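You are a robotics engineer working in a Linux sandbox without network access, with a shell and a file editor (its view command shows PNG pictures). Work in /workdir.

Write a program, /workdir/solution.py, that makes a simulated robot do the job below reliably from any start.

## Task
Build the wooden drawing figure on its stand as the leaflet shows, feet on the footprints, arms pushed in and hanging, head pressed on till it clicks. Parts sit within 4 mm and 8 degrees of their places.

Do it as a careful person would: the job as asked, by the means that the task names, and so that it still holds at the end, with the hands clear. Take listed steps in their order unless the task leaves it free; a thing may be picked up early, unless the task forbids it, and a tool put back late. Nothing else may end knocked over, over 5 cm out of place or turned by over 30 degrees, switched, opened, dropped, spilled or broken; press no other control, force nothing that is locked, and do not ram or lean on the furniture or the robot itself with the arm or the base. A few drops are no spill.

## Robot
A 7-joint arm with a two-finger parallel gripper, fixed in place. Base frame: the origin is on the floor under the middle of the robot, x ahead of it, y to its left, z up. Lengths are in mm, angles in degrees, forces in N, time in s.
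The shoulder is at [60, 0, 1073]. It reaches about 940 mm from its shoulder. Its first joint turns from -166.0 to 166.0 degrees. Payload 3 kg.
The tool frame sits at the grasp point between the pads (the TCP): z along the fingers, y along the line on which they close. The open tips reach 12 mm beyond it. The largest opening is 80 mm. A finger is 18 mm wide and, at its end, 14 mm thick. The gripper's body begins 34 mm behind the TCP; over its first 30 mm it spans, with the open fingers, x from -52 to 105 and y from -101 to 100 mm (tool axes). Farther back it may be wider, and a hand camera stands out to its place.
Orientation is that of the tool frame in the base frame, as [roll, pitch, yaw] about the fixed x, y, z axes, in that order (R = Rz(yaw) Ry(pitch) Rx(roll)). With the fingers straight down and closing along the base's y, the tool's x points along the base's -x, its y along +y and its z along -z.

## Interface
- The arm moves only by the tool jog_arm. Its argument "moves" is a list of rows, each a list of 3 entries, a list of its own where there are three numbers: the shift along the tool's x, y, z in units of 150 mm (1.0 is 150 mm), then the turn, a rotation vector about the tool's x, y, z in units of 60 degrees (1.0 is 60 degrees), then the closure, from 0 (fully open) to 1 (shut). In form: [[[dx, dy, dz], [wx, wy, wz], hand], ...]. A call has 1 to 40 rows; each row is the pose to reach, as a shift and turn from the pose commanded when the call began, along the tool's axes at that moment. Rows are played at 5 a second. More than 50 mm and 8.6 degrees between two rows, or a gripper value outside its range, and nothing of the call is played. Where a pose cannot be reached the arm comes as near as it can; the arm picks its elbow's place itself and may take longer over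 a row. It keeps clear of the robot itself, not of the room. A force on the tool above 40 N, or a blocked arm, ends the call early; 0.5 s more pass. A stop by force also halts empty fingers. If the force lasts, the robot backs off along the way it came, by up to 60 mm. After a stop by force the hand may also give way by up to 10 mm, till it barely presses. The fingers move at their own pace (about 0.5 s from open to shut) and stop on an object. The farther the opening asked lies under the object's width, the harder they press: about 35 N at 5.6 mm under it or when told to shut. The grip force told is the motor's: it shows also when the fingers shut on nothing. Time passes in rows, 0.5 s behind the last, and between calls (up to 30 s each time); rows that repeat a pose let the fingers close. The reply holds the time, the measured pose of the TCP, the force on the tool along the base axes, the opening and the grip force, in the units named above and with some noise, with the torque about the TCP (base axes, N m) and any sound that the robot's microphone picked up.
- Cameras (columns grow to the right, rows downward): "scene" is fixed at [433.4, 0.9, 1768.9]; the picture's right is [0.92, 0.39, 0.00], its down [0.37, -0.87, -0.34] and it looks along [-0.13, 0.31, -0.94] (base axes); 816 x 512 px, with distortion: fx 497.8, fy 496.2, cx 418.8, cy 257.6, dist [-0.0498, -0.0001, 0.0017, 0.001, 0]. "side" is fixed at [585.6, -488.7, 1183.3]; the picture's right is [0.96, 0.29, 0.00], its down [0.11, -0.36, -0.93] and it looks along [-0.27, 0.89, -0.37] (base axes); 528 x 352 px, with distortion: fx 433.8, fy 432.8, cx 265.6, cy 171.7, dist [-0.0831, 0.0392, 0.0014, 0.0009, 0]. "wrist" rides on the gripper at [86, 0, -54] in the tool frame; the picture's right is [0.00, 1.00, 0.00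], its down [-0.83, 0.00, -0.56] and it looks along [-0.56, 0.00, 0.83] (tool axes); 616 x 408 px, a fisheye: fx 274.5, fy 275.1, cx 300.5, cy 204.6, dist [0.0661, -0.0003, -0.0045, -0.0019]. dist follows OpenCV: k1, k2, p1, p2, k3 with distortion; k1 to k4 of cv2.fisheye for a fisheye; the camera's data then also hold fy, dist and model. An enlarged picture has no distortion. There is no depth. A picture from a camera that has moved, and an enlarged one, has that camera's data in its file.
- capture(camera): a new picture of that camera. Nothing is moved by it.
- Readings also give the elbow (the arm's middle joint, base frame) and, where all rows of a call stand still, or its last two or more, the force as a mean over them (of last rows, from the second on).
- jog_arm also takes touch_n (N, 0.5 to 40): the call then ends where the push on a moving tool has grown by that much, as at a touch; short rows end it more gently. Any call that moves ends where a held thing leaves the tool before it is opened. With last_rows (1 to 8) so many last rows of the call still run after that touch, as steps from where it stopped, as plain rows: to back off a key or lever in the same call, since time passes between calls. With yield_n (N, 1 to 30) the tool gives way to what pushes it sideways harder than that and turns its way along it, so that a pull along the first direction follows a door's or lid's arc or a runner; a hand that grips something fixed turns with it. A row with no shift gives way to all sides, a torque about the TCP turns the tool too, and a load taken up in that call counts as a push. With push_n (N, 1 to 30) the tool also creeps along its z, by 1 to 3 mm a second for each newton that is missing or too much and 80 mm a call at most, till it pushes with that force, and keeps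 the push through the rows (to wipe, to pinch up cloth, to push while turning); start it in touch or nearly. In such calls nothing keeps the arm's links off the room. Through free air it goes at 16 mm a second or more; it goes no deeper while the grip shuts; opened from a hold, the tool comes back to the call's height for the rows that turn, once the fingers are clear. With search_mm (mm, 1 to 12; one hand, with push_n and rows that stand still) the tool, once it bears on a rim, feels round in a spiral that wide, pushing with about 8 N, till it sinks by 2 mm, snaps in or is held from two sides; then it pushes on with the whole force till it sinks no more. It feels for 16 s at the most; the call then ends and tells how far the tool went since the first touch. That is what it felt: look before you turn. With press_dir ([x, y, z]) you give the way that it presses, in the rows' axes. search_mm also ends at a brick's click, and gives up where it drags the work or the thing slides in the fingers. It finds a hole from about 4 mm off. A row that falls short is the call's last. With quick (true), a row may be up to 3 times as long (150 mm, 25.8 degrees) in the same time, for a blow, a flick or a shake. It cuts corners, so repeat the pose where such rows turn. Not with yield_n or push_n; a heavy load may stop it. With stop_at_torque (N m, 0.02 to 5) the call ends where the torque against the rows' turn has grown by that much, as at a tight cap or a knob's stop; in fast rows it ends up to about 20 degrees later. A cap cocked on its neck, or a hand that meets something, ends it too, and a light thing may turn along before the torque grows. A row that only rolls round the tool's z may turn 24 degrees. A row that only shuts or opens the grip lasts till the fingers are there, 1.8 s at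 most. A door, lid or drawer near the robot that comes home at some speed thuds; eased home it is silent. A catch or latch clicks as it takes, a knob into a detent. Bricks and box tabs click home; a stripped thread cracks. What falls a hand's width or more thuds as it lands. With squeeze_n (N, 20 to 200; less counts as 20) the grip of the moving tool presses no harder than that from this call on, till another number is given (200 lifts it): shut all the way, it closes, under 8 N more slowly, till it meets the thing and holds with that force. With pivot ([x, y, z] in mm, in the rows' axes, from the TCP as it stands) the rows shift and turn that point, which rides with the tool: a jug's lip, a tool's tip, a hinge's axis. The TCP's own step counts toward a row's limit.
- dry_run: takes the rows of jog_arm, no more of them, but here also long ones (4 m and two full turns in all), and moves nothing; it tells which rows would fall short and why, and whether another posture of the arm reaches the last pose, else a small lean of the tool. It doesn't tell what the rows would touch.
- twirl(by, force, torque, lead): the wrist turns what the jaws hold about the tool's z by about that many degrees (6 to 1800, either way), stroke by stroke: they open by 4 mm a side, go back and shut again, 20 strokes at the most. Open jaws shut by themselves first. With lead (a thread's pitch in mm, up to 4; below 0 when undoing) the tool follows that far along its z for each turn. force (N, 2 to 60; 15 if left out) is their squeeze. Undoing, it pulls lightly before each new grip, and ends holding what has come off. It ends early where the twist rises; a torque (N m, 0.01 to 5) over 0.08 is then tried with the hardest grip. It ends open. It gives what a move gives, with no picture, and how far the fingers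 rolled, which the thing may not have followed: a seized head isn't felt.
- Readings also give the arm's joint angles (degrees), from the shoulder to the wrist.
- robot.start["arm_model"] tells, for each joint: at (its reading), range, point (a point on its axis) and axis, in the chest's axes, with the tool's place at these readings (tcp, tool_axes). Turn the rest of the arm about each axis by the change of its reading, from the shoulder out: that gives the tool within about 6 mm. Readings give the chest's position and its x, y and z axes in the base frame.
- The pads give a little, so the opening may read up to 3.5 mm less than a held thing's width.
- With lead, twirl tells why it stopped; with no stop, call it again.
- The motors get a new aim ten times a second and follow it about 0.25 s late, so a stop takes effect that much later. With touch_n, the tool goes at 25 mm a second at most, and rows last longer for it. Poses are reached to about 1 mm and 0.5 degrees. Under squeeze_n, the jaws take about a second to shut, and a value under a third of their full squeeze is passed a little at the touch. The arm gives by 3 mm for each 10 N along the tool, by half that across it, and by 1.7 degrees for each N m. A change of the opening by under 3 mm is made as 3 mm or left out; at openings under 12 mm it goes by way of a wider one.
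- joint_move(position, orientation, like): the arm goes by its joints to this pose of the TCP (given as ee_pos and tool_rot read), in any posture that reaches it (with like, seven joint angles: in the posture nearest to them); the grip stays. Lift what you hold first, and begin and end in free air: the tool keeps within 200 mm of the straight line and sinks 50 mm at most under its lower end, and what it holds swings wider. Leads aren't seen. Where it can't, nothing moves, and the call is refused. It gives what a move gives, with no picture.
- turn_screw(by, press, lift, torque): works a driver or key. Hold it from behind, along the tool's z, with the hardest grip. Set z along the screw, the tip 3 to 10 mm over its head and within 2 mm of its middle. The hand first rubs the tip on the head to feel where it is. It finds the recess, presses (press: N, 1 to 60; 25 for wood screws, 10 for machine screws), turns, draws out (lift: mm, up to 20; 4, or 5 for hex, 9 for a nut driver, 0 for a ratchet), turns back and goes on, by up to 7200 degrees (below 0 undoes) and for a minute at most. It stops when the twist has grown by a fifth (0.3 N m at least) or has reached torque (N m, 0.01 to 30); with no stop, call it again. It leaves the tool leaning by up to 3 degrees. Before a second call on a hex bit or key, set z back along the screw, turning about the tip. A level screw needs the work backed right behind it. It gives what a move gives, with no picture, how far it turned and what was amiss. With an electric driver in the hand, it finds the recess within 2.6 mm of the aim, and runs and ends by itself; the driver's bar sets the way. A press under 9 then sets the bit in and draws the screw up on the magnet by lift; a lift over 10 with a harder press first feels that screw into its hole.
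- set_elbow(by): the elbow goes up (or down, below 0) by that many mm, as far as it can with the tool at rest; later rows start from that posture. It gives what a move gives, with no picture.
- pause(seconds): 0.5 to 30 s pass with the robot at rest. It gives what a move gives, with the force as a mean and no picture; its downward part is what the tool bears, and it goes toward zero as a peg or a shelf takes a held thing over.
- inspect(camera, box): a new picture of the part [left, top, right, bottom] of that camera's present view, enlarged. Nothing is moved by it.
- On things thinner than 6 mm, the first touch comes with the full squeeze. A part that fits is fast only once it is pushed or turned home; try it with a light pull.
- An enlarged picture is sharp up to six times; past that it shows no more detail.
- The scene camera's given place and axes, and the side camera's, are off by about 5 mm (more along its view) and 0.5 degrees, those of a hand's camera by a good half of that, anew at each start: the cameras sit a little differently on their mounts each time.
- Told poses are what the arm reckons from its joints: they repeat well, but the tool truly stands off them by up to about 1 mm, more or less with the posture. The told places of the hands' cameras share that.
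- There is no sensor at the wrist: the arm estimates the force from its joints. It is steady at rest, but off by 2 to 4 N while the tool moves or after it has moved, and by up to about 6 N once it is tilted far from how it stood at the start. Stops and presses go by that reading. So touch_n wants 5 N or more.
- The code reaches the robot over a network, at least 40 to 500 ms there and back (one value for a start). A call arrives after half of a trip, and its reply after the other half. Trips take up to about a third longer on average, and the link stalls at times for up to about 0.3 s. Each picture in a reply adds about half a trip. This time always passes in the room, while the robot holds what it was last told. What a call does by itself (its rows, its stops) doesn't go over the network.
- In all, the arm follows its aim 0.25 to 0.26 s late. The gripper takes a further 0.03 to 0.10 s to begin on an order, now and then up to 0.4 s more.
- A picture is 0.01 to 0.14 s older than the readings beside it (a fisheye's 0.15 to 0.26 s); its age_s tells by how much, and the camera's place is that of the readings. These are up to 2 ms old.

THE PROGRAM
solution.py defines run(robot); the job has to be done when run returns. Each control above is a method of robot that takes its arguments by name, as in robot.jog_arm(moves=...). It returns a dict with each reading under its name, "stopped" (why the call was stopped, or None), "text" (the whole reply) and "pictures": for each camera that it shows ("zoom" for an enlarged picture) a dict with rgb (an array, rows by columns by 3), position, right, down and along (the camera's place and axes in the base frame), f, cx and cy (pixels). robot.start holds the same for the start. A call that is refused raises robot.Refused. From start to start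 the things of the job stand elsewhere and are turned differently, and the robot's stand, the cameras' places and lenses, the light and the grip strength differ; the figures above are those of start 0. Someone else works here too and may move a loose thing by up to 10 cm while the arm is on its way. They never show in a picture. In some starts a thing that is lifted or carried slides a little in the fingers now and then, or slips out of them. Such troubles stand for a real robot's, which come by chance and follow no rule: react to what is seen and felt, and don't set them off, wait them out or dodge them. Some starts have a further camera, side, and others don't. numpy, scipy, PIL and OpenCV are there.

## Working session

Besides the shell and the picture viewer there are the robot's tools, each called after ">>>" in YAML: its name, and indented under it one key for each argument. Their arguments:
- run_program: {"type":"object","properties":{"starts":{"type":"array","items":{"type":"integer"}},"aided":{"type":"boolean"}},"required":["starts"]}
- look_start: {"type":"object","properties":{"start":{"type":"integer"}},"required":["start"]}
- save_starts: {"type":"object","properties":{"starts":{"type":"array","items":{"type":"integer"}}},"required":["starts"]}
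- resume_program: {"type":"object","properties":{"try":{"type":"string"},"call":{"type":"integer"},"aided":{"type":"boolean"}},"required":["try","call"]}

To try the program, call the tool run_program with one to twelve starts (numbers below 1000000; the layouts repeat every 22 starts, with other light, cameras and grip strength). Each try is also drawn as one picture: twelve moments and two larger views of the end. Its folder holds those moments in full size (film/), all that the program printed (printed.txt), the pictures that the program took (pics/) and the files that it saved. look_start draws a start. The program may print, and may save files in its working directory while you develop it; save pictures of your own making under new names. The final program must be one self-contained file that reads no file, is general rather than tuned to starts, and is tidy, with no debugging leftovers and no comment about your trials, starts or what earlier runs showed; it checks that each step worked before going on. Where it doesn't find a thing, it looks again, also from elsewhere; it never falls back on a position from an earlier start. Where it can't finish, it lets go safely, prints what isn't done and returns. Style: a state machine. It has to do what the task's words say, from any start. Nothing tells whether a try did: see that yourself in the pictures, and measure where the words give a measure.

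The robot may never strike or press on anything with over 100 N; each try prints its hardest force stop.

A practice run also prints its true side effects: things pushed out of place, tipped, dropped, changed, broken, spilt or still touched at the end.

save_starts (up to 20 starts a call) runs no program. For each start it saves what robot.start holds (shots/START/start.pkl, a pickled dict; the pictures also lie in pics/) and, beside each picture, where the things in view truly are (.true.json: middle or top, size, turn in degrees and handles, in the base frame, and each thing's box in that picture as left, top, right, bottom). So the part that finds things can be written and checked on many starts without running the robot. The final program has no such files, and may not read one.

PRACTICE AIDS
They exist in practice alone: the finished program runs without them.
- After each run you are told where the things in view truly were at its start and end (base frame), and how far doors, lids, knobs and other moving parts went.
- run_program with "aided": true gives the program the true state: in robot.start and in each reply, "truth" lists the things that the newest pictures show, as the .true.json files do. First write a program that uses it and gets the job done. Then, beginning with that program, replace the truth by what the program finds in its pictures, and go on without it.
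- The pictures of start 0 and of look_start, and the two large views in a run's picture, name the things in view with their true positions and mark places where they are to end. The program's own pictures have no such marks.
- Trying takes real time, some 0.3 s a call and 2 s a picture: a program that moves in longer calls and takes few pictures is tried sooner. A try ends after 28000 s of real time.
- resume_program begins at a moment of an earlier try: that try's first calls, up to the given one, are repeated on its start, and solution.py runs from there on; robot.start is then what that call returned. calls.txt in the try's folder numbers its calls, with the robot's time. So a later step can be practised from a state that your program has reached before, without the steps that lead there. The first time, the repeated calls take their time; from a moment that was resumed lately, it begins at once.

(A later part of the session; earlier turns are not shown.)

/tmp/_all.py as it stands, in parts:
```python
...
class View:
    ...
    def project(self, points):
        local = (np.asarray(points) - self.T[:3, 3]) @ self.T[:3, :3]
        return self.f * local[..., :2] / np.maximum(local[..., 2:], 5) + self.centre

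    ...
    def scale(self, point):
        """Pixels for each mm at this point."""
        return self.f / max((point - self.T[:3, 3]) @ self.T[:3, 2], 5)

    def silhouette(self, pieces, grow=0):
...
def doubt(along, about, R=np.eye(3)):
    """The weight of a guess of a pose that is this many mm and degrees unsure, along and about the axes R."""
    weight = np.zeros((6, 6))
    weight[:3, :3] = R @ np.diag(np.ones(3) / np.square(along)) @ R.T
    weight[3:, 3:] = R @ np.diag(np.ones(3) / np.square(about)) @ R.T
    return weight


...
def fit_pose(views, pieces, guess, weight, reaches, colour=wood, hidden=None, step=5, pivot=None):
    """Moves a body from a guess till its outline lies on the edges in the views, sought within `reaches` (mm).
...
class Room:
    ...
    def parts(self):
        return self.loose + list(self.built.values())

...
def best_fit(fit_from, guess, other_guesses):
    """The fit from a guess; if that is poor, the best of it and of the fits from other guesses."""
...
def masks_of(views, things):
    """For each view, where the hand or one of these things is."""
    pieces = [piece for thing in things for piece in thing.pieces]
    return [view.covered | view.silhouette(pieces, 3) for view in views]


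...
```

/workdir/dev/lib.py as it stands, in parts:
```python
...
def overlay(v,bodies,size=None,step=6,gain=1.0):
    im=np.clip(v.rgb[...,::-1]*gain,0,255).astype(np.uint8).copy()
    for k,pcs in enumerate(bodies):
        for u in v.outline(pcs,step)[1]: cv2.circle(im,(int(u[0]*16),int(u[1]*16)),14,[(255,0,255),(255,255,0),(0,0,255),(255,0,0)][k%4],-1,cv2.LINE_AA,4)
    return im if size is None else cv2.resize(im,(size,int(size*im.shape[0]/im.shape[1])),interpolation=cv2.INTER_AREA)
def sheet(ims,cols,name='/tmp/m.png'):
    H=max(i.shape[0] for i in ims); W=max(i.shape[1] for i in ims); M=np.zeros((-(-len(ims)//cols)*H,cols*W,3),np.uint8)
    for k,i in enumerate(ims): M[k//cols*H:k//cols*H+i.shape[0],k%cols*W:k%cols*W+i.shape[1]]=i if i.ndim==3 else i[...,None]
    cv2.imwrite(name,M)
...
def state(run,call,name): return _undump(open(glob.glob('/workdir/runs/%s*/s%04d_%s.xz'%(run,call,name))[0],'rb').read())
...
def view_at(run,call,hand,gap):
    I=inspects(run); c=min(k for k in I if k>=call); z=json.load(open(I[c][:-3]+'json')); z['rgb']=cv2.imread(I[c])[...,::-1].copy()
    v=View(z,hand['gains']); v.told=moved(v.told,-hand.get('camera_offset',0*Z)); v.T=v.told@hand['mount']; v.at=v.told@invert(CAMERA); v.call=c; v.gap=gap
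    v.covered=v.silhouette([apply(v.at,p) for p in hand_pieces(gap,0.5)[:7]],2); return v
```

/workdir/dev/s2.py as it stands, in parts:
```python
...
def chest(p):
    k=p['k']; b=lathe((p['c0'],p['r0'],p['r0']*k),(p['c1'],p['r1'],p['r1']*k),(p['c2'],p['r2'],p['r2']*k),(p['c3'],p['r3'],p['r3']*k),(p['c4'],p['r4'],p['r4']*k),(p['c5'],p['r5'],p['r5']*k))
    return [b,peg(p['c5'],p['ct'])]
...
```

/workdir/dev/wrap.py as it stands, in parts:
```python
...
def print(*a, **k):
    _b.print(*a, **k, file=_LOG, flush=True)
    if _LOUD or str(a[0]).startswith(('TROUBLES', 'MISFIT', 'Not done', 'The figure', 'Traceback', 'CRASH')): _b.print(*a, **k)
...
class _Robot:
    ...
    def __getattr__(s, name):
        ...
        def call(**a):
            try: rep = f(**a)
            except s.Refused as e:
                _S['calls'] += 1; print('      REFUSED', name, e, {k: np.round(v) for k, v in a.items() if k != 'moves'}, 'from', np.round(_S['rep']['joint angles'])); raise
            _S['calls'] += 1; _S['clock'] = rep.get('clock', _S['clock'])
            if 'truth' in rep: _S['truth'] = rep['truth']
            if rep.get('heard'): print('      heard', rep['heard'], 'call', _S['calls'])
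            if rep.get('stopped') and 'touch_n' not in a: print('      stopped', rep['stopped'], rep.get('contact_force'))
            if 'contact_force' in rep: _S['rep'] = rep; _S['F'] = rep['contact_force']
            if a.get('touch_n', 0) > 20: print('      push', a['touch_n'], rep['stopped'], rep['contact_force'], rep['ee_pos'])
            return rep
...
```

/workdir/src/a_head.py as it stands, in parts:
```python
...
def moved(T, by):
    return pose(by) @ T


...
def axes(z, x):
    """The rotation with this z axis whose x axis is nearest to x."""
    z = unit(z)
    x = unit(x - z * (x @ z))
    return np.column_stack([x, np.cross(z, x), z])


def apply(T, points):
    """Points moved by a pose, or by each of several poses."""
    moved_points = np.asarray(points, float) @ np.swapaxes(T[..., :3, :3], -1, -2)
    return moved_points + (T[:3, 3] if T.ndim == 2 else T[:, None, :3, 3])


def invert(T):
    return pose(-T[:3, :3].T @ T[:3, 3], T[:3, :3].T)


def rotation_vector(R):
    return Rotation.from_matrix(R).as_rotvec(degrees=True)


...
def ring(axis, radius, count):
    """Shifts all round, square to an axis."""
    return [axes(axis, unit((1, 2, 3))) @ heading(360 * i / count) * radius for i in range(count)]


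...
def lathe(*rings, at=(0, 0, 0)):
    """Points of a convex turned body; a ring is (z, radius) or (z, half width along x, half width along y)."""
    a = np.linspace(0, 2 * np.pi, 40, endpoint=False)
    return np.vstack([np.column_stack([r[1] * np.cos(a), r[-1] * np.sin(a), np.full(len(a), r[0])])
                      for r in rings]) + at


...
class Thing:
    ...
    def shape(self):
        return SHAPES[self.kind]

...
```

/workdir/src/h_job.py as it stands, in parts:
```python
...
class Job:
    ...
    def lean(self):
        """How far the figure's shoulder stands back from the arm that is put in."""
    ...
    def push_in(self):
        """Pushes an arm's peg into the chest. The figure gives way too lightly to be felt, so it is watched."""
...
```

```bash
cd /workdir; F='built \(left\|right\) \(lower\|thigh\)\|built waist\|built head\|built hip'; sed -n '/^\[8[4-9][0-9]|/,$p' runs/032_start3/log.txt | grep -v "$F" | cut -c1-200 | head -42; echo; grep -B14 -A3 "cannot be watched" runs/032_start4/log.txt | cut -c1-200;  echo; sed -n '/^\[69[0-9]|/,$p' runs/032_start5/log.txt | grep -v "$F" | cut -c1-200 | head -42
```

```text
[842|1170s|918] check_hold
    held  arm         sup 0.92/194 d [-0.2  0.1  0. ] [ 0.6 -1.2  0.1] gap 12.5
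[845|1173s|921] align
    sights h 70 [([8, -1, 29], 1.0)]
    built chest block     n1 sup 1.00/141 vs drawn [ 0.1  1.  -0.4] [-0.1 -0.  -0.1]
    sights h 28 [([21, -2, 21], 1.0), ([-31, 2, 32], 0.97)]
    held  arm         sup 0.91/191 d [0.2 0.4 0.1] [ 1.1 -0.3  0.1] gap 12.5
    built chest block     n3 sup 0.94/451 vs drawn [ 0.4  0.9 -0.4] [-0.1  0.  -0.1]
[860|1187s|933] push_in
    hover err [-0.43, 0.03, -0.4] hop [0. 0. 0.]
    leanfit 0.67/191    lean -0.7 F [0.8, -2.0, 0.8]
    leanfit 0.78/187    lean 4.7 F [1.1, -2.4, -0.1]
    held  arm         sup 0.93/188 d [-0.1 -0.2  0. ] [ 0.4 -0.1  0. ] gap 12.5
    hover err [0.02, -0.0, 0.21] hop [-0.2  0.   2. ]
    leanfit 0.70/187    lean -0.5 F [0.3, -2.2, 0.8]
    leanfit 0.60/186    lean 5.2 F [0.9, -2.4, -0.3]
    held  arm         sup 0.93/187 d [-0.4 -0.3 -0.4] [ 0.3 -0.   0.1] gap 12.5
    hover err [0.63, -0.05, 0.03] hop [ 0.2 -0.  -2. ]
    leanfit 0.76/194    lean -0.3 F [0.6, -1.0, 0.8]
    leanfit 0.70/190    lean 6.5 F [0.3, -2.1, 1.5]
    held  arm         sup 0.94/188 d [-0.1  0.1 -0. ] [0.4 0.2 0.1] gap 12.5
    hover err [-0.32, 0.02, -0.71] hop [-1.8  0.1  0.9]
    leanfit 0.96/195    lean 0.3 F [0.4, -0.8, 0.0]
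    leanfit 0.42/192    lean 1.3 F [0.7, -1.3, -0.6]
    leanfit 0.24/129  TROUBLE push_in: the figure cannot be watched from here
[904|1232s|987] recover
[907|1236s|994] find_figure
      heard thud call 908
  TROUBLE find_figure: the stand is not in sight
[924|1260s|1018] recover
[925|1263s|1020] find_figure
      heard thud, thud call 935
  TROUBLE find_figure: the stand is not in sight
[938|1279s|1036] recover
[939|1281s|1037] find_figure
  TROUBLE find_figure: the stand is not in sight
[952|1298s|1051] recover
[953|1300s|1052] find_figure
  TROUBLE find_figure: the stand is not in sight
[967|1319s|1068] recover
[968|1321s|1069] find_figure
  TROUBLE find_figure: the stand is not in sight

    loose arm         n2 sup 0.85/412 d [ 0.7 -0.4 -0.2] [ 1.5 -3.2  0.2]
[766|999s|861] take
[771|1008s|865] carry
[778|1021s|874] check_hold
    held  arm         sup 0.97/228 d [0.1 0.  0.6] [ 2.5  0.5 -1. ] gap 13.8
[781|1023s|876] align
    sights h 70 [([-28, -2, 35], 1.0)]
    built chest block     n1 sup 0.96/147 vs drawn [-0.1  0.1 -0.2] [ 0.1 -0.1  1.5]
    sights h 28 [([-19, -1, 23], 1.0), ([30, 2, 5], 0.87)]
    held  arm         sup 0.94/234 d [0.4 0.2 0.2] [0. 0. 0.] gap 13.8
    built chest block     n3 sup 0.94/360 vs drawn [-0.2  0.  -0.2] [ 0.  -0.1  1.3]
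[796|1036s|887] push_in
    hover err [-0.52, -0.04, 0.14] hop [0. 0. 0.]
    leanfit 0.92/158    lean -0.2 F [1.1, 0.8, -0.6]
    leanfit 0.32/110  TROUBLE push_in: the figure cannot be watched from here
[804|1043s|896] recover
[807|1047s|902] find_figure
[821|1064s|915] replan
--
[925|1202s|1044] release
[928|1206s|1047] check
    built left lower leg  n6 sup 0.85/358 vs drawn [-0.1 -0.7  0.4] [-0.3  0.   0.3]
    built right lower leg n6 sup 0.85/357 vs drawn [-0.1 -0.8  0.3] [-0.2 -0.   0.3]
    built right thigh     n6 sup 1.00/209 vs drawn [-0.2 -0.5  0.6] [-0. -0.  0.]
    built left thigh      n6 sup 0.98/240 vs drawn [ 0.  -0.3  0.3] [ 0.1  0.1 -0. ]
    built hip block       n6 sup 0.86/65 vs drawn [ 0.   0.2 -0.2] [-0.  -0.  -0.7]
    built waist ball      n6 sup 1.00/56 vs drawn [ 0.1  0.3 -0.3] [ 0. -0. -0.]
    built chest block     n6 sup 0.97/206 vs drawn [0.3 0.2 0. ] [ 0.  -0.1 -0.6]
    built head            n6 sup 1.00/244 vs drawn [ 0.4  0.3 -0.4] [-0.  0.  0.]
    built right arm       n6 sup 0.84/502 vs drawn [-0.7  0.7 -0.9] [-0.1 -2.1 -0.7]
    built left arm        n6 sup 0.87/484 vs drawn [ 0.5 -0.1 -1. ] [0.8 2.  0.3]
[947|1228s|1060] choose
[947|1228s|1060] finish
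TROUBLES ['456 approach: something has been moved', '730 approach: something has been moved', '804 push_in: the figure cannot be watched from here']
MISFIT {'left lower leg': [0.4, 0.3], 'right lower leg': [0.3, 0.3], 'right thigh': [0.4, 0.0], 'left thigh': [-0.1, 0.0], 'hip block': [-0.6, -0.7], 'waist ball': [-0.1, 0.0], 'chest block': [0.2, -0
The figure is built.

[690|860s|706] take
[695|868s|712] carry
[701|879s|725] check_hold
    held  arm         sup 0.73/195 d [ 0.1 -0.1  0.5] [-0.2  1.   0.3] gap 12.6
[704|882s|730] align
    sights h 70 [([-11, 1, 44], 0.94)]
    built chest block     n1 sup 0.99/143 vs drawn [-0.4  0.2 -1.1] [-0.1 -0.1  0.9]
    sights h 28 [([8, -1, 29], 1.0), ([-43, 4, 12], 1.0)]
    held  arm         sup 0.70/194 d [-0.2  0.1 -0. ] [-0.3 -0.1  0. ] gap 12.6
    built chest block     n3 sup 0.96/454 vs drawn [ 0.1  0.1 -0.6] [-0.1 -0.1  0.7]
[719|894s|752] push_in
    hover err [0.3, -0.03, -0.01] hop [0. 0. 0.]
    leanfit 0.93/199    lean -0.1 F [1.8, -3.1, 2.6]
    leanfit 0.11/218  TROUBLE push_in: the figure cannot be watched from here
[727|901s|767] recover
[730|905s|774] find_figure
[744|922s|801] replan
  PLAN left arm tilt 91 cost 1.58 | z -54.7 open 14/30 tw 0 | pick lean 2 | place lean 54 from -84 cam up spin -35 | exit 
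[744|922s|801] carry
[747|928s|809] check_hold
    held  arm         sup 0.68/196 d [ 0.3 -0.3  0. ] [-0.2  0.3  0. ] gap 12.7
[750|930s|812] align
    sights h 70 [([9, 25, 36], 0.95)]
    built chest block     n1 sup 0.13/152 vs drawn [-1.7  1.9  2.2] [-0.1 -0.1  0.7]
  TROUBLE align: the chest block is not where it was
[755|934s|817] recover
[758|938s|819] find_figure
  TROUBLE find_figure: the stand is not in sight
[772|954s|837] recover
[773|956s|838] find_figure
  TROUBLE find_figure: the stand is not in sight
[787|974s|855] recover
[788|975s|856] find_figure
  TROUBLE find_figure: the stand is not in sight
[802|993s|875] recover
[803|994s|876] find_figure
  TROUBLE find_figure: the stand is not in sight
[817|1012s|895] recover
[818|1014s|896] find_figure
  TROUBLE find_figure: the stand is not in sight
[832|1031s|917] recover
[833|1033s|918] find_figure
```

```bash
cd /workdir; python - <<'EOF'
import cv2,glob,numpy as np
def row(fs): 
    return np.hstack([cv2.resize(cv2.imread(f)[:, -520:],(390,390),interpolation=cv2.INTER_AREA) for f in fs])
a=sorted(glob.glob('runs/032_start3/f*lean.jpg')); b=sorted(glob.glob('runs/032_start4/f*lean.jpg')); c=sorted(glob.glob('runs/032_start5/f*lean.jpg'))
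print(a,b,c)
b=[f for f in b if 796<int(f.split('/f')[1][:4])<805]
cv2.imwrite('/tmp/m.png',np.vstack([row([a[0],a[1],a[-2],a[-1]]),row(b+c[:2])]))
EOF
```

```text
['runs/032_start3/f0865_lean.jpg', 'runs/032_start3/f0868_lean.jpg', 'runs/032_start3/f0876_lean.jpg', 'runs/032_start3/f0879_lean.jpg', 'runs/032_start3/f0887_lean.jpg', 'runs/032_start3/f0890_lean.jpg', 'runs/032_start3/f0898_lean.jpg', 'runs/032_start3/f0901_lean.jpg', 'runs/032_start3/f0904_lean.jpg'] ['runs/032_start4/f0664_lean.jpg', 'runs/032_start4/f0667_lean.jpg', 'runs/032_start4/f0670_lean.jpg', 'runs/032_start4/f0801_lean.jpg', 'runs/032_start4/f0804_lean.jpg', 'runs/032_start4/f0848_lean.jpg', 'runs/032_start4/f0851_lean.jpg', 'runs/032_start4/f0854_lean.jpg'] ['runs/032_start5/f0724_lean.jpg', 'runs/032_start5/f0727_lean.jpg']
```

View /tmp/m.png

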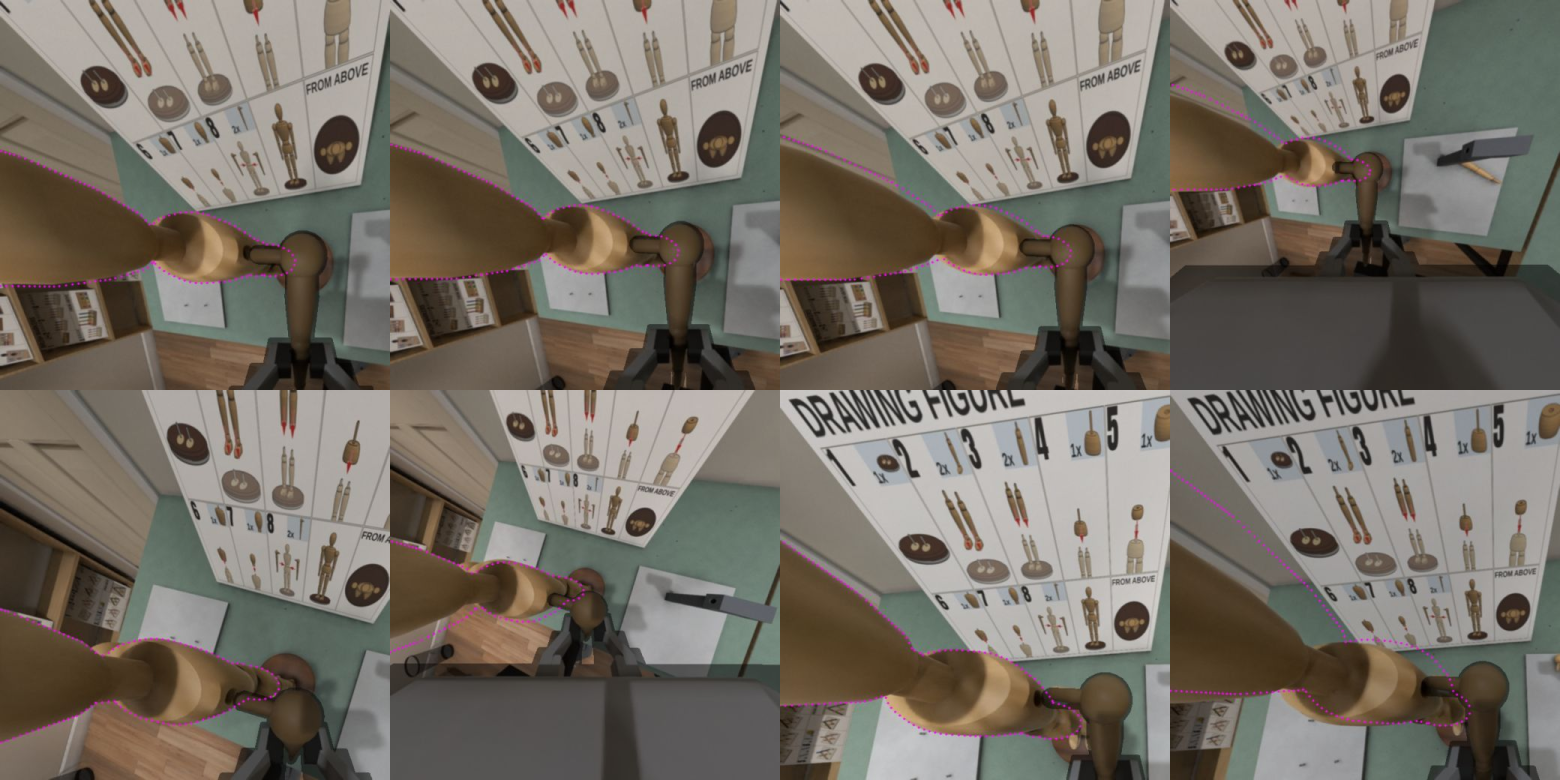

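```bash
cd /workdir/dev; cat > s8.py <<'EOF'
from lib import *
run=sys.argv[1]; c=int(sys.argv[2]); calls=[int(a) for a in sys.argv[3:]]
d=state(run,c,'push_in'); h=d['hand']; room=d['room']; goal=d['plan'].goal; ims=[]
for k in calls:
    v=view_at(run,k,h,h['gap']); part=Thing('arm',v.at@h['load'].T); chest=room.built['chest block']
    hole=apply(goal.T,lathe((0,3.8))[:,[2,0,1]]+[11,0,0])
    im=overlay(v,[part.pieces,chest.pieces],None,7,1.7)
    for u in v.project(hole): cv2.circle(im,(int(u[0]*16),int(u[1]*16)),10,(0,255,0),-1,cv2.LINE_AA,4)
    p=apply(goal.T,[4,0,0]); u=v.project(p); r=int(36*v.scale(p)); crop=cv2.getRectSubPix(im,(2*r,2*r),tuple(map(float,u)))
    ims.append(cv2.resize(crop,(390,390),interpolation=cv2.INTER_CUBIC)); print(v.call,'scale %.1f'%v.scale(p),'tip in goal frame',apply(invert(goal.T)@part.T,[27,0,0])-[11,0,0],'cam',apply(invert(goal.T),v.T[:3,3]))
sheet(ims,4)
EOF
python s8.py 032_start3 860 865 868 876 879 890 898 901 904
```

```text
866 scale 2.9 tip in goal frame [ 7.1  -0.14  0.61] cam [-25.95  69.03  13.76]
870 scale 4.8 tip in goal frame [-11.46   1.49   0.74] cam [-44.53  70.66  13.86]
877 scale 2.8 tip in goal frame [6.21 1.64 0.96] cam [-26.86  70.8   14.1 ]
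881 scale 5.1 tip in goal frame [-12.45  -2.55  -0.02] cam [-44.85  67.09  12.85]
892 scale 4.9 tip in goal frame [-13.     0.55   0.08] cam [-45.41  70.18  12.89]
899 scale 2.9 tip in goal frame [ 6.74  0.38 -0.13] cam [-25.67  70.03  12.68]
902 scale 2.0 tip in goal frame [12.74  0.25 -0.73] cam [-19.7   69.87  12.07]
914 scale 1.7 tip in goal frame [ 184.02  235.83 -123.7 ] cam [ 231.41  308.33 -105.88]
```

View /tmp/m.png

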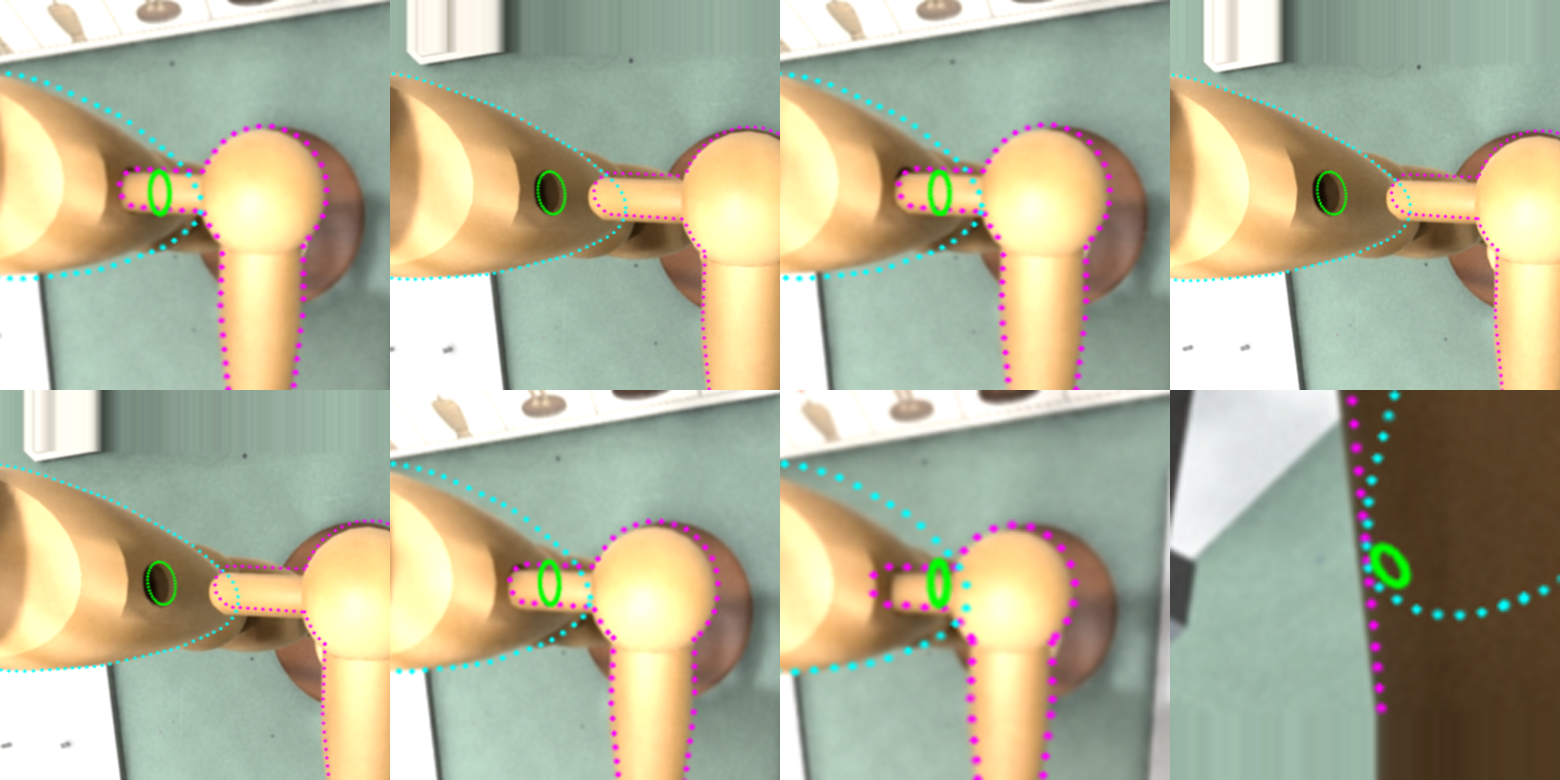

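```bash
cd /workdir; sed -i "s/_S\['calls'\] += 1; print('      REFUSED'/print('      REFUSED'/" dev/wrap.py; for s in 3 4 5 6 8; do echo "== $s refused $(grep -c REFUSED runs/032_start$s/log.txt)"; grep "PLAN.*arm\|push_in$\|lean \|hover err.*hop\|REFUSED" runs/032_start$s/log.txt | sed -n '/PLAN/,$p' | cut -c1-128 | sed 's/F \[.*//; s/  */ /g' | awk '/leanfit/{printf "%s %s |", $2,$4; next} /hover/{printf "\n   %s ", $0; next} {printf "\n%s", $0}' ; echo; done | grep -v "^$" | cut -c1-150
```

```text
== 3 refused 2
 PLAN left lower leg tilt 0 cost 0.00 | z 74.5 open 21/37 tw 0 | pick lean 0 | place lean 0 from 121 cam - spin 0 | exit [ 0. 
    hover err [-0.09, -0.01, 0.0] hop [0. 0. 0.] 
 PLAN right lower leg tilt 0 cost 0.00 | z 74.5 open 21/37 tw 0 | pick lean 0 | place lean 0 from -42 cam - spin 0 | exit [ 0. 
 PLAN right lower leg tilt 0 cost 0.00 | z 74.5 open 21/37 tw 0 | pick lean 0 | place lean 0 from -42 cam - spin 0 | exit [ 0. 
 PLAN right lower leg tilt 0 cost 0.00 | z 74.5 open 21/37 tw 0 | pick lean 0 | place lean 0 from -42 cam - spin 0 | exit [ 0. 
    hover err [0.79, 0.86, -0.0] hop [0. 0. 0.] 
 PLAN left thigh tilt 0 cost 0.00 | z 57.5 open 25/41 tw 0 | pick lean 0 | place lean 0 from 80 cam - spin 330 | exit [ 0. 0. 
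    hover err [-0.23, 0.55, 0.0] hop [0. 0. 0.] 
 PLAN right thigh tilt 0 cost 0.00 | z 57.5 open 25/41 tw 0 | pick lean 0 | place lean 0 from 79 cam - spin 75 | exit [ 0. 0. 
    hover err [-0.44, 0.04, 0.0] hop [0. 0. 0.] 
 PLAN hip block tilt 0 cost 0.00 | z 52.5 open 7/23 tw 0 | pick lean 0 | place lean 0 from 77 cam - spin 0 | exit [ 0. 0. 50.]
 PLAN hip block tilt 0 cost 0.00 | z 52.5 open 7/23 tw 0 | pick lean 0 | place lean 0 from 77 cam - spin 180 | exit [ 0. 0. 90
 PLAN hip block tilt 0 cost 0.00 | z 52.5 open 7/23 tw 0 | pick lean 0 | place lean 0 from 77 cam - spin 180 | exit [ 0. 0. 50
    hover err [-0.1, -0.84, 0.0] hop [0. 0. 0.] 
 PLAN waist ball tilt 0 cost 0.01 | z 14.5 open 34/50 tw 0 | pick lean 0 | place lean 0 from 80 cam - spin 0 | exit [ 0. 0. 50
    hover err [-0.48, -0.24, 0.0] hop [0. 0. 0.] 
 PLAN chest block tilt 0 cost 0.00 | z 49.5 open 37/53 tw 0 | pick lean 0 | place lean 0 from 80 cam - spin 180 | exit [ 0. 0.
 PLAN chest block tilt 0 cost 0.19 | z 49.5 open 37/53 tw 0 | pick lean 0 | place lean 0 from 80 cam - spin 0 | exit [ 0. 0. 9
    hover err [0.09, 0.22, -0.0] hop [0. 0. 0.] 
 PLAN chest block tilt 0 cost 0.00 | z 49.5 open 37/53 tw 0 | pick lean 0 | place lean 0 from 80 cam - spin 0 | exit 
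 PLAN head tilt 73 cost 1.39 | z 36.5 open 31/47 tw 0 | pick lean 23 | place lean 50 from 165 cam up spin 165 | exit [ 0. 0.
    hover err [0.04, -0.57, -0.0] hop [0. 0. 0.] 
 PLAN right arm tilt 88 cost 9.37 | z -43.0 open 16/32 tw 0 | pick lean 8 | place lean 24 from 125 cam up spin -60 | exit [ 0. 
 REFUSED joint_move it found no way there; nothing moved {'position': array([ 345., -118., 1101.]), 'orientation': array([-
 REFUSED joint_move it found no way there; nothing moved {'position': array([ 345., -118., 1083.]), 'orientation': array([-
 PLAN right arm tilt 88 cost 9.75 | z -66.0 open 14/30 tw 0 | pick lean 2 | place lean 24 from 142 cam up spin -75 | exit [ 0. 
 PLAN left arm tilt 88 cost 2.76 | z -67.2 open 14/30 tw 0 | pick lean 8 | place lean 27 from -49 cam up spin -75 | exit 
[860|1187s|933] push_in
    hover err [-0.43, 0.03, -0.4] hop [0. 0. 0.] 0.67/191 -0.7 |0.78/187 4.7 |
    hover err [0.02, -0.0, 0.21] hop [-0.2 0. 2. ] 0.70/187 -0.5 |0.60/186 5.2 |
    hover err [0.63, -0.05, 0.03] hop [ 0.2 -0. -2. ] 0.76/194 -0.3 |0.70/190 6.5 |
    hover err [-0.32, 0.02, -0.71] hop [-1.8 0.1 0.9] 0.96/195 0.3 |0.42/192 1.3 |
== 4 refused 0
 PLAN left lower leg tilt 0 cost 1.55 | z 74.5 open 21/37 tw 0 | pick lean 0 | place lean 0 from 9 cam - spin 0 | exit [ 0. 0.
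    hover err [0.02, 0.33, 0.0] hop [0. 0. 0.] 
 PLAN right lower leg tilt 89 cost 1.55 | z 73.0 open 21/37 tw 0 | pick lean 29 | place lean 60 from -179 cam down spin 0 | exi
    hover err [0.49, 0.04, -0.0] hop [0. 0. 0.] 
 PLAN right lower leg tilt 0 cost 0.11 | z 74.4 open 21/37 tw 0 | pick lean 10 | place lean 10 from -178 cam up spin 0 | exit 
 PLAN right thigh tilt 0 cost 0.00 | z 57.5 open 25/41 tw 0 | pick lean 0 | place lean 0 from -79 cam - spin 180 | exit [ 0. 0
    hover err [-0.09, 0.01, 0.0] hop [0. 0. 0.] 
 PLAN left thigh tilt 0 cost 0.00 | z 57.5 open 25/41 tw 0 | pick lean 0 | place lean 0 from -88 cam - spin 285 | exit [ 0. 0.
    hover err [0.22, -0.13, -0.0] hop [0. 0. 0.] 
 PLAN hip block tilt 0 cost 0.00 | z 52.5 open 7/23 tw 0 | pick lean 0 | place lean 0 from -98 cam - spin 180 | exit [ 0. 0. 5
    hover err [0.55, 0.47, -0.0] hop [0. 0. 0.] 
 PLAN waist ball tilt 0 cost 0.01 | z 14.5 open 34/50 tw 0 | pick lean 0 | place lean 0 from -88 cam - spin 210 | exit [ 0. 0.
    hover err [0.01, -1.01, 0.0] hop [0. 0. 0.] 
 PLAN chest block tilt 0 cost 1.61 | z 52.0 open 62/78 tw 0 | pick lean 0 | place lean 0 from -79 cam - spin 0 | exit [ 0. 0. 
 PLAN chest block tilt 0 cost 0.54 | z 49.4 open 37/53 tw 0 | pick lean 10 | place lean 10 from -0 cam up spin 180 | exit [-28.
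    hover err [0.63, -0.66, -0.0] hop [0. 0. 0.] 
 PLAN head tilt 78 cost 2.55 | z 34.5 open 35/51 tw 0 over | pick lean 20 | place lean 63 from 20 cam down spin 30 | exit [ 0.
    hover err [-0.68, -0.75, 0.0] hop [0. 0. 0.] 
 PLAN right arm tilt 88 cost 3.97 | z -44.0 open 16/32 tw 0 | pick lean 2 | place lean 34 from 119 cam up spin -60 | exit [ 0. 
[659|854s|710] push_in
    hover err [-0.35, -0.01, -0.09] hop [0. 0. 0.] 0.99/170 0.4 |0.99/118 0.6 |0.95/119 1.7 |
 PLAN right arm tilt 7 cost 2.75 | z -52.2 open 14/30 tw 0 | pick lean 62 | place lean 60 from 172 cam up spin 0 | exit 
 PLAN left arm tilt 89 cost 2.16 | z -43.0 open 16/32 tw 0 | pick lean 9 | place lean 47 from -65 cam up spin -35 | exit [-28. 
 PLAN left arm tilt 91 cost 2.95 | z -42.1 open 16/32 tw 0 over | pick lean 21 | place lean 38 from -58 cam up spin -35 | exit 
[796|1036s|887] push_in
    hover err [-0.52, -0.04, 0.14] hop [0. 0. 0.] 0.92/158 -0.2 |
 PLAN left arm tilt 90 cost 3.88 | z -41.9 open 16/32 tw 0 over | pick lean 20 | place lean 60 from -71 cam up spin -10 | exit 
[843|1087s|935] push_in
    hover err [0.17, 0.01, -0.47] hop [0. 0. 0.] 0.85/188 0.1 |0.65/198 -1.5 |0.95/213 -0.5 |
 PLAN right arm tilt 5 cost 2.68 | z -52.2 open 14/30 tw 0 | pick lean 65 | place lean 60 from 173 cam up spin 0 | exit 
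 PLAN left arm tilt 4 cost 1.57 | z -40.5 open 16/32 tw 0 | pick lean 54 | place lean 50 from -4 cam down spin 0 | exit 
== 5 refused 4
 PLAN right lower leg tilt 0 cost 1.70 | z 74.5 open 21/37 tw 0 | pick lean 0 | place lean 0 from -5 cam - spin 0 | exit [ 0. 
    hover err [-0.12, -0.41, 0.0] hop [0. 0. 0.] 
 PLAN left lower leg tilt 89 cost 1.70 | z 70.9 open 21/37 tw 0 over | pick lean 19 | place lean 70 from 2 cam up spin 0 | exit
 PLAN left lower leg tilt 87 cost 1.45 | z 71.8 open 21/37 tw 0 | pick lean 27 | place lean 60 from 2 cam down spin 0 | exit [ 
    hover err [-0.0, 0.25, 0.0] hop [0. 0. 0.] 
 PLAN right thigh tilt 0 cost 0.00 | z 57.5 open 25/41 tw 0 | pick lean 0 | place lean 0 from -58 cam - spin 15 | exit [ 0. 0.
    hover err [0.25, -0.29, -0.0] hop [0. 0. 0.] 
 PLAN left thigh tilt 0 cost 0.00 | z 57.5 open 25/41 tw 0 | pick lean 0 | place lean 0 from -58 cam - spin 225 | exit [ 0. 0.
    hover err [-0.44, -0.32, 0.0] hop [0. 0. 0.] 
 PLAN hip block tilt 0 cost 0.00 | z 52.5 open 7/23 tw 0 | pick lean 0 | place lean 0 from -58 cam - spin 0 | exit [ 0. 0. 50.
 PLAN hip block tilt 0 cost 1.21 | z 51.8 open 7/23 tw 0 | pick lean 30 | place lean 30 from 30 cam down spin 180 | exit [ 0. 
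    hover err [0.3, 0.11, -0.0] hop [0. 0. 0.] 
 PLAN waist ball tilt 0 cost 0.01 | z 14.5 open 34/50 tw 0 | pick lean 0 | place lean 0 from -58 cam - spin 30 | exit [ 0. 0. 
    hover err [0.43, -0.17, -0.0] hop [0. 0. 0.] 
 PLAN chest block tilt 0 cost 0.07 | z 49.4 open 37/53 tw 0 | pick lean 10 | place lean 10 from -180 cam up spin 0 | exit [ 0. 
    hover err [-0.02, -0.03, 0.0] hop [0. 0. 0.] 
 PLAN head tilt 77 cost 0.92 | z 36.5 open 31/47 tw 0 | pick lean 27 | place lean 50 from 88 cam down spin 90 | exit [ 0. 0. 5
 PLAN head tilt 75 cost 1.32 | z 36.5 open 31/47 tw 0 over | pick lean 25 | place lean 50 from 101 cam up spin 105 | exit [ 0. 
    hover err [0.06, -0.83, -0.0] hop [0. 0. 0.] 
 REFUSED joint_move it found no way there; nothing moved {'position': array([ 355., -129., 1120.]), 'orientation': array([ 
 REFUSED joint_move it found no way there; nothing moved {'position': array([ 355., -129., 1117.]), 'orientation': array([ 
 REFUSED joint_move it found no way there; nothing moved {'position': array([ 355., -129., 1124.]), 'orientation': array([ 
 REFUSED joint_move it found no way there; nothing moved {'position': array([ 355., -129., 1118.]), 'orientation': array([ 
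 PLAN left arm tilt 91 cost 5.28 | z -55.0 open 14/30 tw 0 | pick lean 1 | place lean 45 from -83 cam up spin -45 | exit [ 0. 
[719|894s|752] push_in
    hover err [0.3, -0.03, -0.01] hop [0. 0. 0.] 0.93/199 -0.1 |
 PLAN left arm tilt 91 cost 1.58 | z -54.7 open 14/30 tw 0 | pick lean 2 | place lean 54 from -84 cam up spin -35 | exit 
== 6 refused 0
 PLAN left lower leg tilt 0 cost 0.00 | z 74.5 open 21/37 tw 0 | pick lean 0 | place lean 0 from -127 cam - spin 0 | exit [ 0. 
    hover err [0.02, 0.17, -0.0] hop [0. 0. 0.] 
 PLAN right lower leg tilt 0 cost 0.00 | z 74.5 open 21/37 tw 0 | pick lean 0 | place lean 0 from -88 cam - spin 0 | exit [ 0. 
    hover err [0.53, 0.68, -0.0] hop [0. 0. 0.] 
 PLAN right thigh tilt 0 cost 0.05 | z 57.4 open 25/41 tw 0 | pick lean 10 | place lean 10 from 90 cam down spin 15 | exit [ 0.
    hover err [-0.5, -0.35, -0.0] hop [0. 0. 0.] 
 PLAN left thigh tilt 0 cost 0.00 | z 57.5 open 25/41 tw 0 | pick lean 0 | place lean 0 from -108 cam - spin 135 | exit [ 0. 0
    hover err [-0.54, -0.41, 0.0] hop [0. 0. 0.] 
 PLAN hip block tilt 0 cost 0.00 | z 52.5 open 7/23 tw 0 | pick lean 0 | place lean 0 from -108 cam - spin 180 | exit [ 0. 0. 
    hover err [-0.51, 0.27, -0.0] hop [0. 0. 0.] 
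 PLAN waist ball tilt 0 cost 0.01 | z 14.5 open 34/50 tw 0 | pick lean 0 | place lean 0 from -108 cam - spin 225 | exit [ 0. 0
    hover err [-0.17, 0.08, -0.0] hop [0. 0. 0.] 
 PLAN chest block tilt 0 cost 0.00 | z 49.5 open 37/53 tw 0 | pick lean 0 | place lean 0 from -108 cam - spin 0 | exit [ 0. 0.
 PLAN chest block tilt 0 cost 0.69 | z 49.2 open 37/53 tw 0 over | pick lean 20 | place lean 20 from 0 cam up spin 0 | exit [ 0
    hover err [-0.13, -0.15, 0.0] hop [0. 0. 0.] 
 PLAN head tilt 76 cost 1.16 | z 35.8 open 31/47 tw 0 | pick lean 16 | place lean 60 from 49 cam down spin 45 | exit [ 0. 0. 8
    hover err [-0.13, -0.05, -0.0] hop [0. 0. 0.] 
 PLAN right arm tilt 96 cost 5.22 | z -66.0 open 14/30 tw 0 | pick lean 6 | place lean 47 from 113 cam up spin -45 | exit [ 0. 
[639|765s|664] push_in
    hover err [-0.11, -0.14, 0.03] hop [0. 0. 0.] 0.58/182 1.2 |0.57/209 1.5 |0.61/210 1.1 |
 PLAN right arm tilt 4 cost 2.69 | z -52.2 open 14/30 tw 0 | pick lean 61 | place lean 60 from 170 cam up spin 0 | exit 
 PLAN left arm tilt 90 cost 3.55 | z -27.3 open 17/33 tw 0 | pick lean 20 | place lean 44 from -37 cam up spin -35 | exit [ 0.
[745|896s|823] push_in
    hover err [-0.04, -0.05, -0.59] hop [0. 0. 0.] 0.90/160 -0.1 |0.88/103 -0.2 |0.76/103 0.2 |
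 PLAN left arm tilt 6 cost 1.89 | z -40.5 open 16/32 tw 0 | pick lean 52 | place lean 50 from -6 cam down spin 0 | exit 
== 8 refused 0
 PLAN right lower leg tilt 0 cost 0.05 | z 74.5 open 21/37 tw 0 | pick lean 0 | place lean 0 from 101 cam - spin 0 | exit [ 0. 
    hover err [-0.39, 0.0, 0.0] hop [0. 0. 0.] 
 PLAN left lower leg tilt 0 cost 0.05 | z 74.4 open 21/37 tw 0 | pick lean 10 | place lean 10 from 30 cam down spin 0 | exit [ 
    hover err [-0.13, 0.02, 0.0] hop [0. 0. 0.] 
 PLAN right thigh tilt 0 cost 0.20 | z 57.2 open 25/41 tw 0 | pick lean 20 | place lean 20 from 105 cam up spin 255 | exit [ 0.
    hover err [-0.63, -0.41, 0.0] hop [0. 0. 0.] 
 PLAN left thigh tilt 0 cost 0.00 | z 57.5 open 25/41 tw 0 | pick lean 0 | place lean 0 from 112 cam - spin 0 | exit [ 0. 0. 5
    hover err [0.04, 0.24, 0.0] hop [0. 0. 0.] 
 PLAN REST chest block tilt 0 cost 0.62 | z 49.5 open 37/53 tw 0 | pick lean 0 | place lean 0 from -138 cam - spin 0 | exit [ 0
 PLAN hip block tilt 0 cost 3.12 | z 48.9 open 7/23 tw 0 | pick lean 70 | place lean 70 from -180 cam up spin 180 | exit [-40. 
 PLAN hip block tilt 0 cost 3.12 | z 49.0 open 7/23 tw 0 | pick lean 69 | place lean 69 from -0 cam up spin 0 | exit 
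 PLAN hip block tilt 0 cost 4.08 | z 49.2 open 7/23 tw 0 | pick lean 69 | place lean 69 from 179 cam up spin 180 | exit 
 PLAN hip block tilt 0 cost 4.11 | z 49.5 open 7/23 tw 0 | pick lean 69 | place lean 69 from -1 cam up spin 0 | exit 
 PLAN REST hip block tilt 0 cost 4.68 | z 49.6 open 7/23 tw 0 | pick lean 69 | place lean 69 from -118 cam up spin 0 | exit 
 PLAN hip block tilt 0 cost 0.00 | z 52.5 open 7/23 tw 0 | pick lean 0 | place lean 0 from 112 cam - spin 0 | exit [ 0. 0. 50.
    hover err [-0.32, 0.01, 0.0] hop [0. 0. 0.] 
 PLAN waist ball tilt 14 cost 0.67 | z 16.9 open 34/50 tw 0 | pick lean 7 | place lean 10 from 175 cam up spin 180 | exit [ 0. 
    hover err [-0.06, 0.31, 0.0] hop [0. 0. 0.] 
 PLAN chest block tilt 0 cost 0.00 | z 49.5 open 37/53 tw 0 | pick lean 0 | place lean 0 from 112 cam - spin 180 | exit [ 0. 0
    hover err [-0.18, 0.21, 0.0] hop [0. 0. 0.] 
 PLAN head tilt 79 cost 3.07 | z 34.4 open 31/47 tw 0 | pick lean 15 | place lean 80 from 178 cam up spin 195 | exit [ 0. 0.
 PLAN head tilt 77 cost 3.07 | z 34.4 open 31/47 tw 0 | pick lean 15 | place lean 80 from 13 cam up spin 30 | exit 
    hover err [-0.6, 0.17, 0.0] hop [0. 0. 0.] 
 PLAN right arm tilt 88 cost 4.88 | z -65.0 open 14/30 tw 0 | pick lean 8 | place lean 14 from 161 cam up spin -75 | exit [ 0. 
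 PLAN left arm tilt 89 cost 1.89 | z -64.2 open 14/30 tw 0 | pick lean 9 | place lean 46 from -72 cam up spin -35 | exit 
[827|1139s|972] push_in
    hover err [0.52, -0.02, -0.73] hop [0. 0. 0.] 0.85/156 0.4 |0.76/209 2.1 |0.88/221 -0.2 |
 PLAN left arm tilt 4 cost 1.83 | z -40.5 open 16/32 tw 0 | pick lean 51 | place lean 50 from 12 cam down spin 0 | exit 
 PLAN right arm tilt 88 cost 5.84 | z -88.0 open 12/28 tw 0 | pick lean 2 | place lean 20 from -179 cam - spin -90 | exit [ 0.
 PLAN right arm tilt 89 cost 7.03 | z -88.1 open 12/28 tw 0 | pick lean 1 | place lean 20 from -179 cam - spin -90 | exit 
 PLAN right arm tilt 89 cost 8.03 | z -88.1 open 12/28 tw 0 | pick lean 1 | place lean 20 from -179 cam - spin -90 | exit 
 PLAN right arm tilt 89 cost 9.03 | z -88.1 open 12/28 tw 0 | pick lean 1 | place lean 20 from -179 cam - spin -90 | exit 
 PLAN REST arm tilt 89 cost 2.20 | z -88.1 open 12/28 tw 0 | pick lean 1 | place lean 1 from -99 cam - spin 0 | exit 
 PLAN right arm tilt 88 cost 3.84 | z -44.0 open 16/32 tw 0 | pick lean 2 | place lean 19 from -179 cam - spin -90 | exit [ 0.
[994|1372s|1149] push_in
    hover err [-0.34, 0.01, 0.1] hop [0. 0. 0.] 0.99/80 0.3 |0.99/81 -0.6 |0.95/82 1.0 |
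 PLAN right arm tilt 3 cost 2.76 | z -52.2 open 14/30 tw 0 | pick lean 63 | place lean 60 from -154 cam up spin 0 | exit 
```

```bash
cd /workdir/dev; cat > s9.py <<'EOF'
from lib import *
import os
def track(view, room):
    chest = room.built["chest block"]
    hidden = masks_of([view], [part for part in room.parts() if part is not chest])
    weight = doubt((6, 6, 0.4), (0.3, 0.3, 1.5))
    f=lambda T, reaches: fit_pose([view], chest.shape.pieces, T, weight, reaches, hidden=hidden)
    return best_fit(f, chest.T, [moved(chest.T,s) for s in ring(Z,6,6)])
ims=[]
for run,off in (('032_start3',2),('032_start4',0),('032_start5',4),('032_start6',0),('032_start8',0),('030_start1',0)):
    P=sorted(int(os.path.basename(f)[1:5]) for f in glob.glob('../runs/%s/s*push_in.xz'%run))
    for f in sorted(glob.glob('../runs/%s/f*lean.jpg'%run)):
        k=int(os.path.basename(f)[1:5]); c=max(p for p in P if p<k); d=state(run,c,'push_in'); h=d['hand']; room=d['room']; goal=d['plan'].goal
        v=view_at(run,k-off,h,h['gap']); part=Thing('arm',v.at@h['load'].T); v.covered|=v.silhouette(part.pieces,round(1.5*v.scale(v.at[:3,3])))
        fit=track(v,room); R=axes(Z,-goal.out); ch=room.built['chest block']; hole=apply(goal.T,[11,0,0]); mv=(apply(fit.T@invert(ch.T),hole)-hole)@R
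        print(run,k,'adv %5.1f'%((apply(part.T,[27,0,0])-hole)@R[:,0]),'sup %.2f/%d'%(fit.support,fit.seen),'move',mv.round(1),'tw %.1f'%rotation_vector(fit.T[:3,:3]@ch.T[:3,:3].T)[2])
EOF
python s9.py
```

```text
032_start3 865 adv  -3.2 sup 0.97/62 move [ 0.4 -0.2 -0.1] tw -0.3
032_start3 868 adv   7.1 sup 0.98/56 move [ 4.8  0.1 -0. ] tw -0.4
032_start3 876 adv  -2.5 sup 0.98/59 move [ 0.4 -0.  -0.1] tw -0.4
032_start3 879 adv   6.2 sup 0.96/53 move [ 5.5 -0.   0.1] tw -0.5
032_start3 887 adv  -4.0 sup 0.98/65 move [ 0.5  0.2 -0.2] tw -0.5
032_start3 890 adv   7.5 sup 0.97/58 move [6.2 0.5 0.1] tw -0.2
032_start3 898 adv  -3.2 sup 0.97/63 move [ 0.9  0.4 -0.2] tw -0.7
032_start3 901 adv   6.7 sup 0.95/55 move [5.1 1.  0.1] tw -1.0
032_start3 904 adv  12.7 sup 0.94/35 move [7.2 1.5 0. ] tw -0.6
032_start4 664 adv  -3.8 sup 1.00/60 move [-0.  -0.1 -0.2] tw 0.1
032_start4 667 adv   7.0 sup 0.97/35 move [0.2 0.2 0. ] tw -0.1
032_start4 670 adv  13.1 sup 1.00/32 move [0.7 0.  0. ] tw 0.2
032_start4 801 adv  -3.7 sup 0.92/71 move [-0.2  0.3  0. ] tw -0.6
032_start4 804 adv   7.5 sup 0.95/43 move [ 4.8 -0.5  0.1] tw -0.4
032_start4 848 adv  -2.8 sup 1.00/71 move [ 0.1  0.2 -0.2] tw -0.4
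032_start4 851 adv   7.4 sup 0.97/67 move [-0.3 -0.8 -0.3] tw 0.2
032_start4 854 adv  13.0 sup 0.97/66 move [-0.2 -0.1 -0.1] tw -0.2
032_start5 724 adv  -3.0 sup 0.97/87 move [0.2 0.1 0.1] tw -0.3
032_start5 727 adv   6.7 sup 0.99/75 move [6.1 1.7 0.4] tw 0.2
032_start6 644 adv  -2.7 sup 0.94/81 move [ 0.2 -0.3 -0.2] tw 0.1
032_start6 647 adv   7.5 sup 0.96/77 move [0.  0.  0.1] tw 0.1
032_start6 650 adv  12.9 sup 0.91/74 move [-0.4  0.   0.2] tw 0.2
032_start6 750 adv  -3.7 sup 0.90/41 move [0.2 0.1 0. ] tw -0.4
032_start6 753 adv   6.6 sup 0.95/21 move [ 0.1 -0.   0. ] tw -0.1
032_start6 756 adv  13.0 sup 0.89/18 move [ 0.3 -0.  -0. ] tw 0.0
032_start8 832 adv  -3.5 sup 0.98/95 move [ 0.5 -0.1 -0.1] tw 0.1
032_start8 835 adv   6.8 sup 0.98/84 move [1.  0.4 0.1] tw -0.5
032_start8 838 adv  12.9 sup 0.96/82 move [-0.1 -0.1  0. ] tw -0.1
032_start8 999 adv  -3.2 sup 0.93/14 move [ 0.4  0.2 -0. ] tw -0.0
032_start8 1002 adv   6.7 sup 1.00/14 move [-0.2  0.3 -0. ] tw -0.1
032_start8 1005 adv  13.0 sup 0.64/14 move [ 0.2  0.1 -0. ] tw -0.1
030_start1 628 adv  -2.7 sup 0.94/64 move [-0.2 -0.4  0. ] tw 0.3
030_start1 631 adv   7.2 sup 0.91/69 move [ 5.7 -1.4  0.3] tw 0.5
030_start1 637 adv  -2.7 sup 0.97/63 move [ 0.2 -0.6  0.1] tw -0.1
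030_start1 640 adv   7.2 sup 0.94/68 move [ 7.7 -2.3  0.4] tw 0.7
030_start1 646 adv  -3.3 sup 0.94/64 move [ 0.3 -0.5  0. ] tw 0.2
030_start1 649 adv   7.5 sup 0.91/68 move [ 0.8 -1.7  0.1] tw 0.2
030_start1 652 adv  13.0 sup 0.97/64 move [ 2.  -1.4 -0. ] tw 0.1
```

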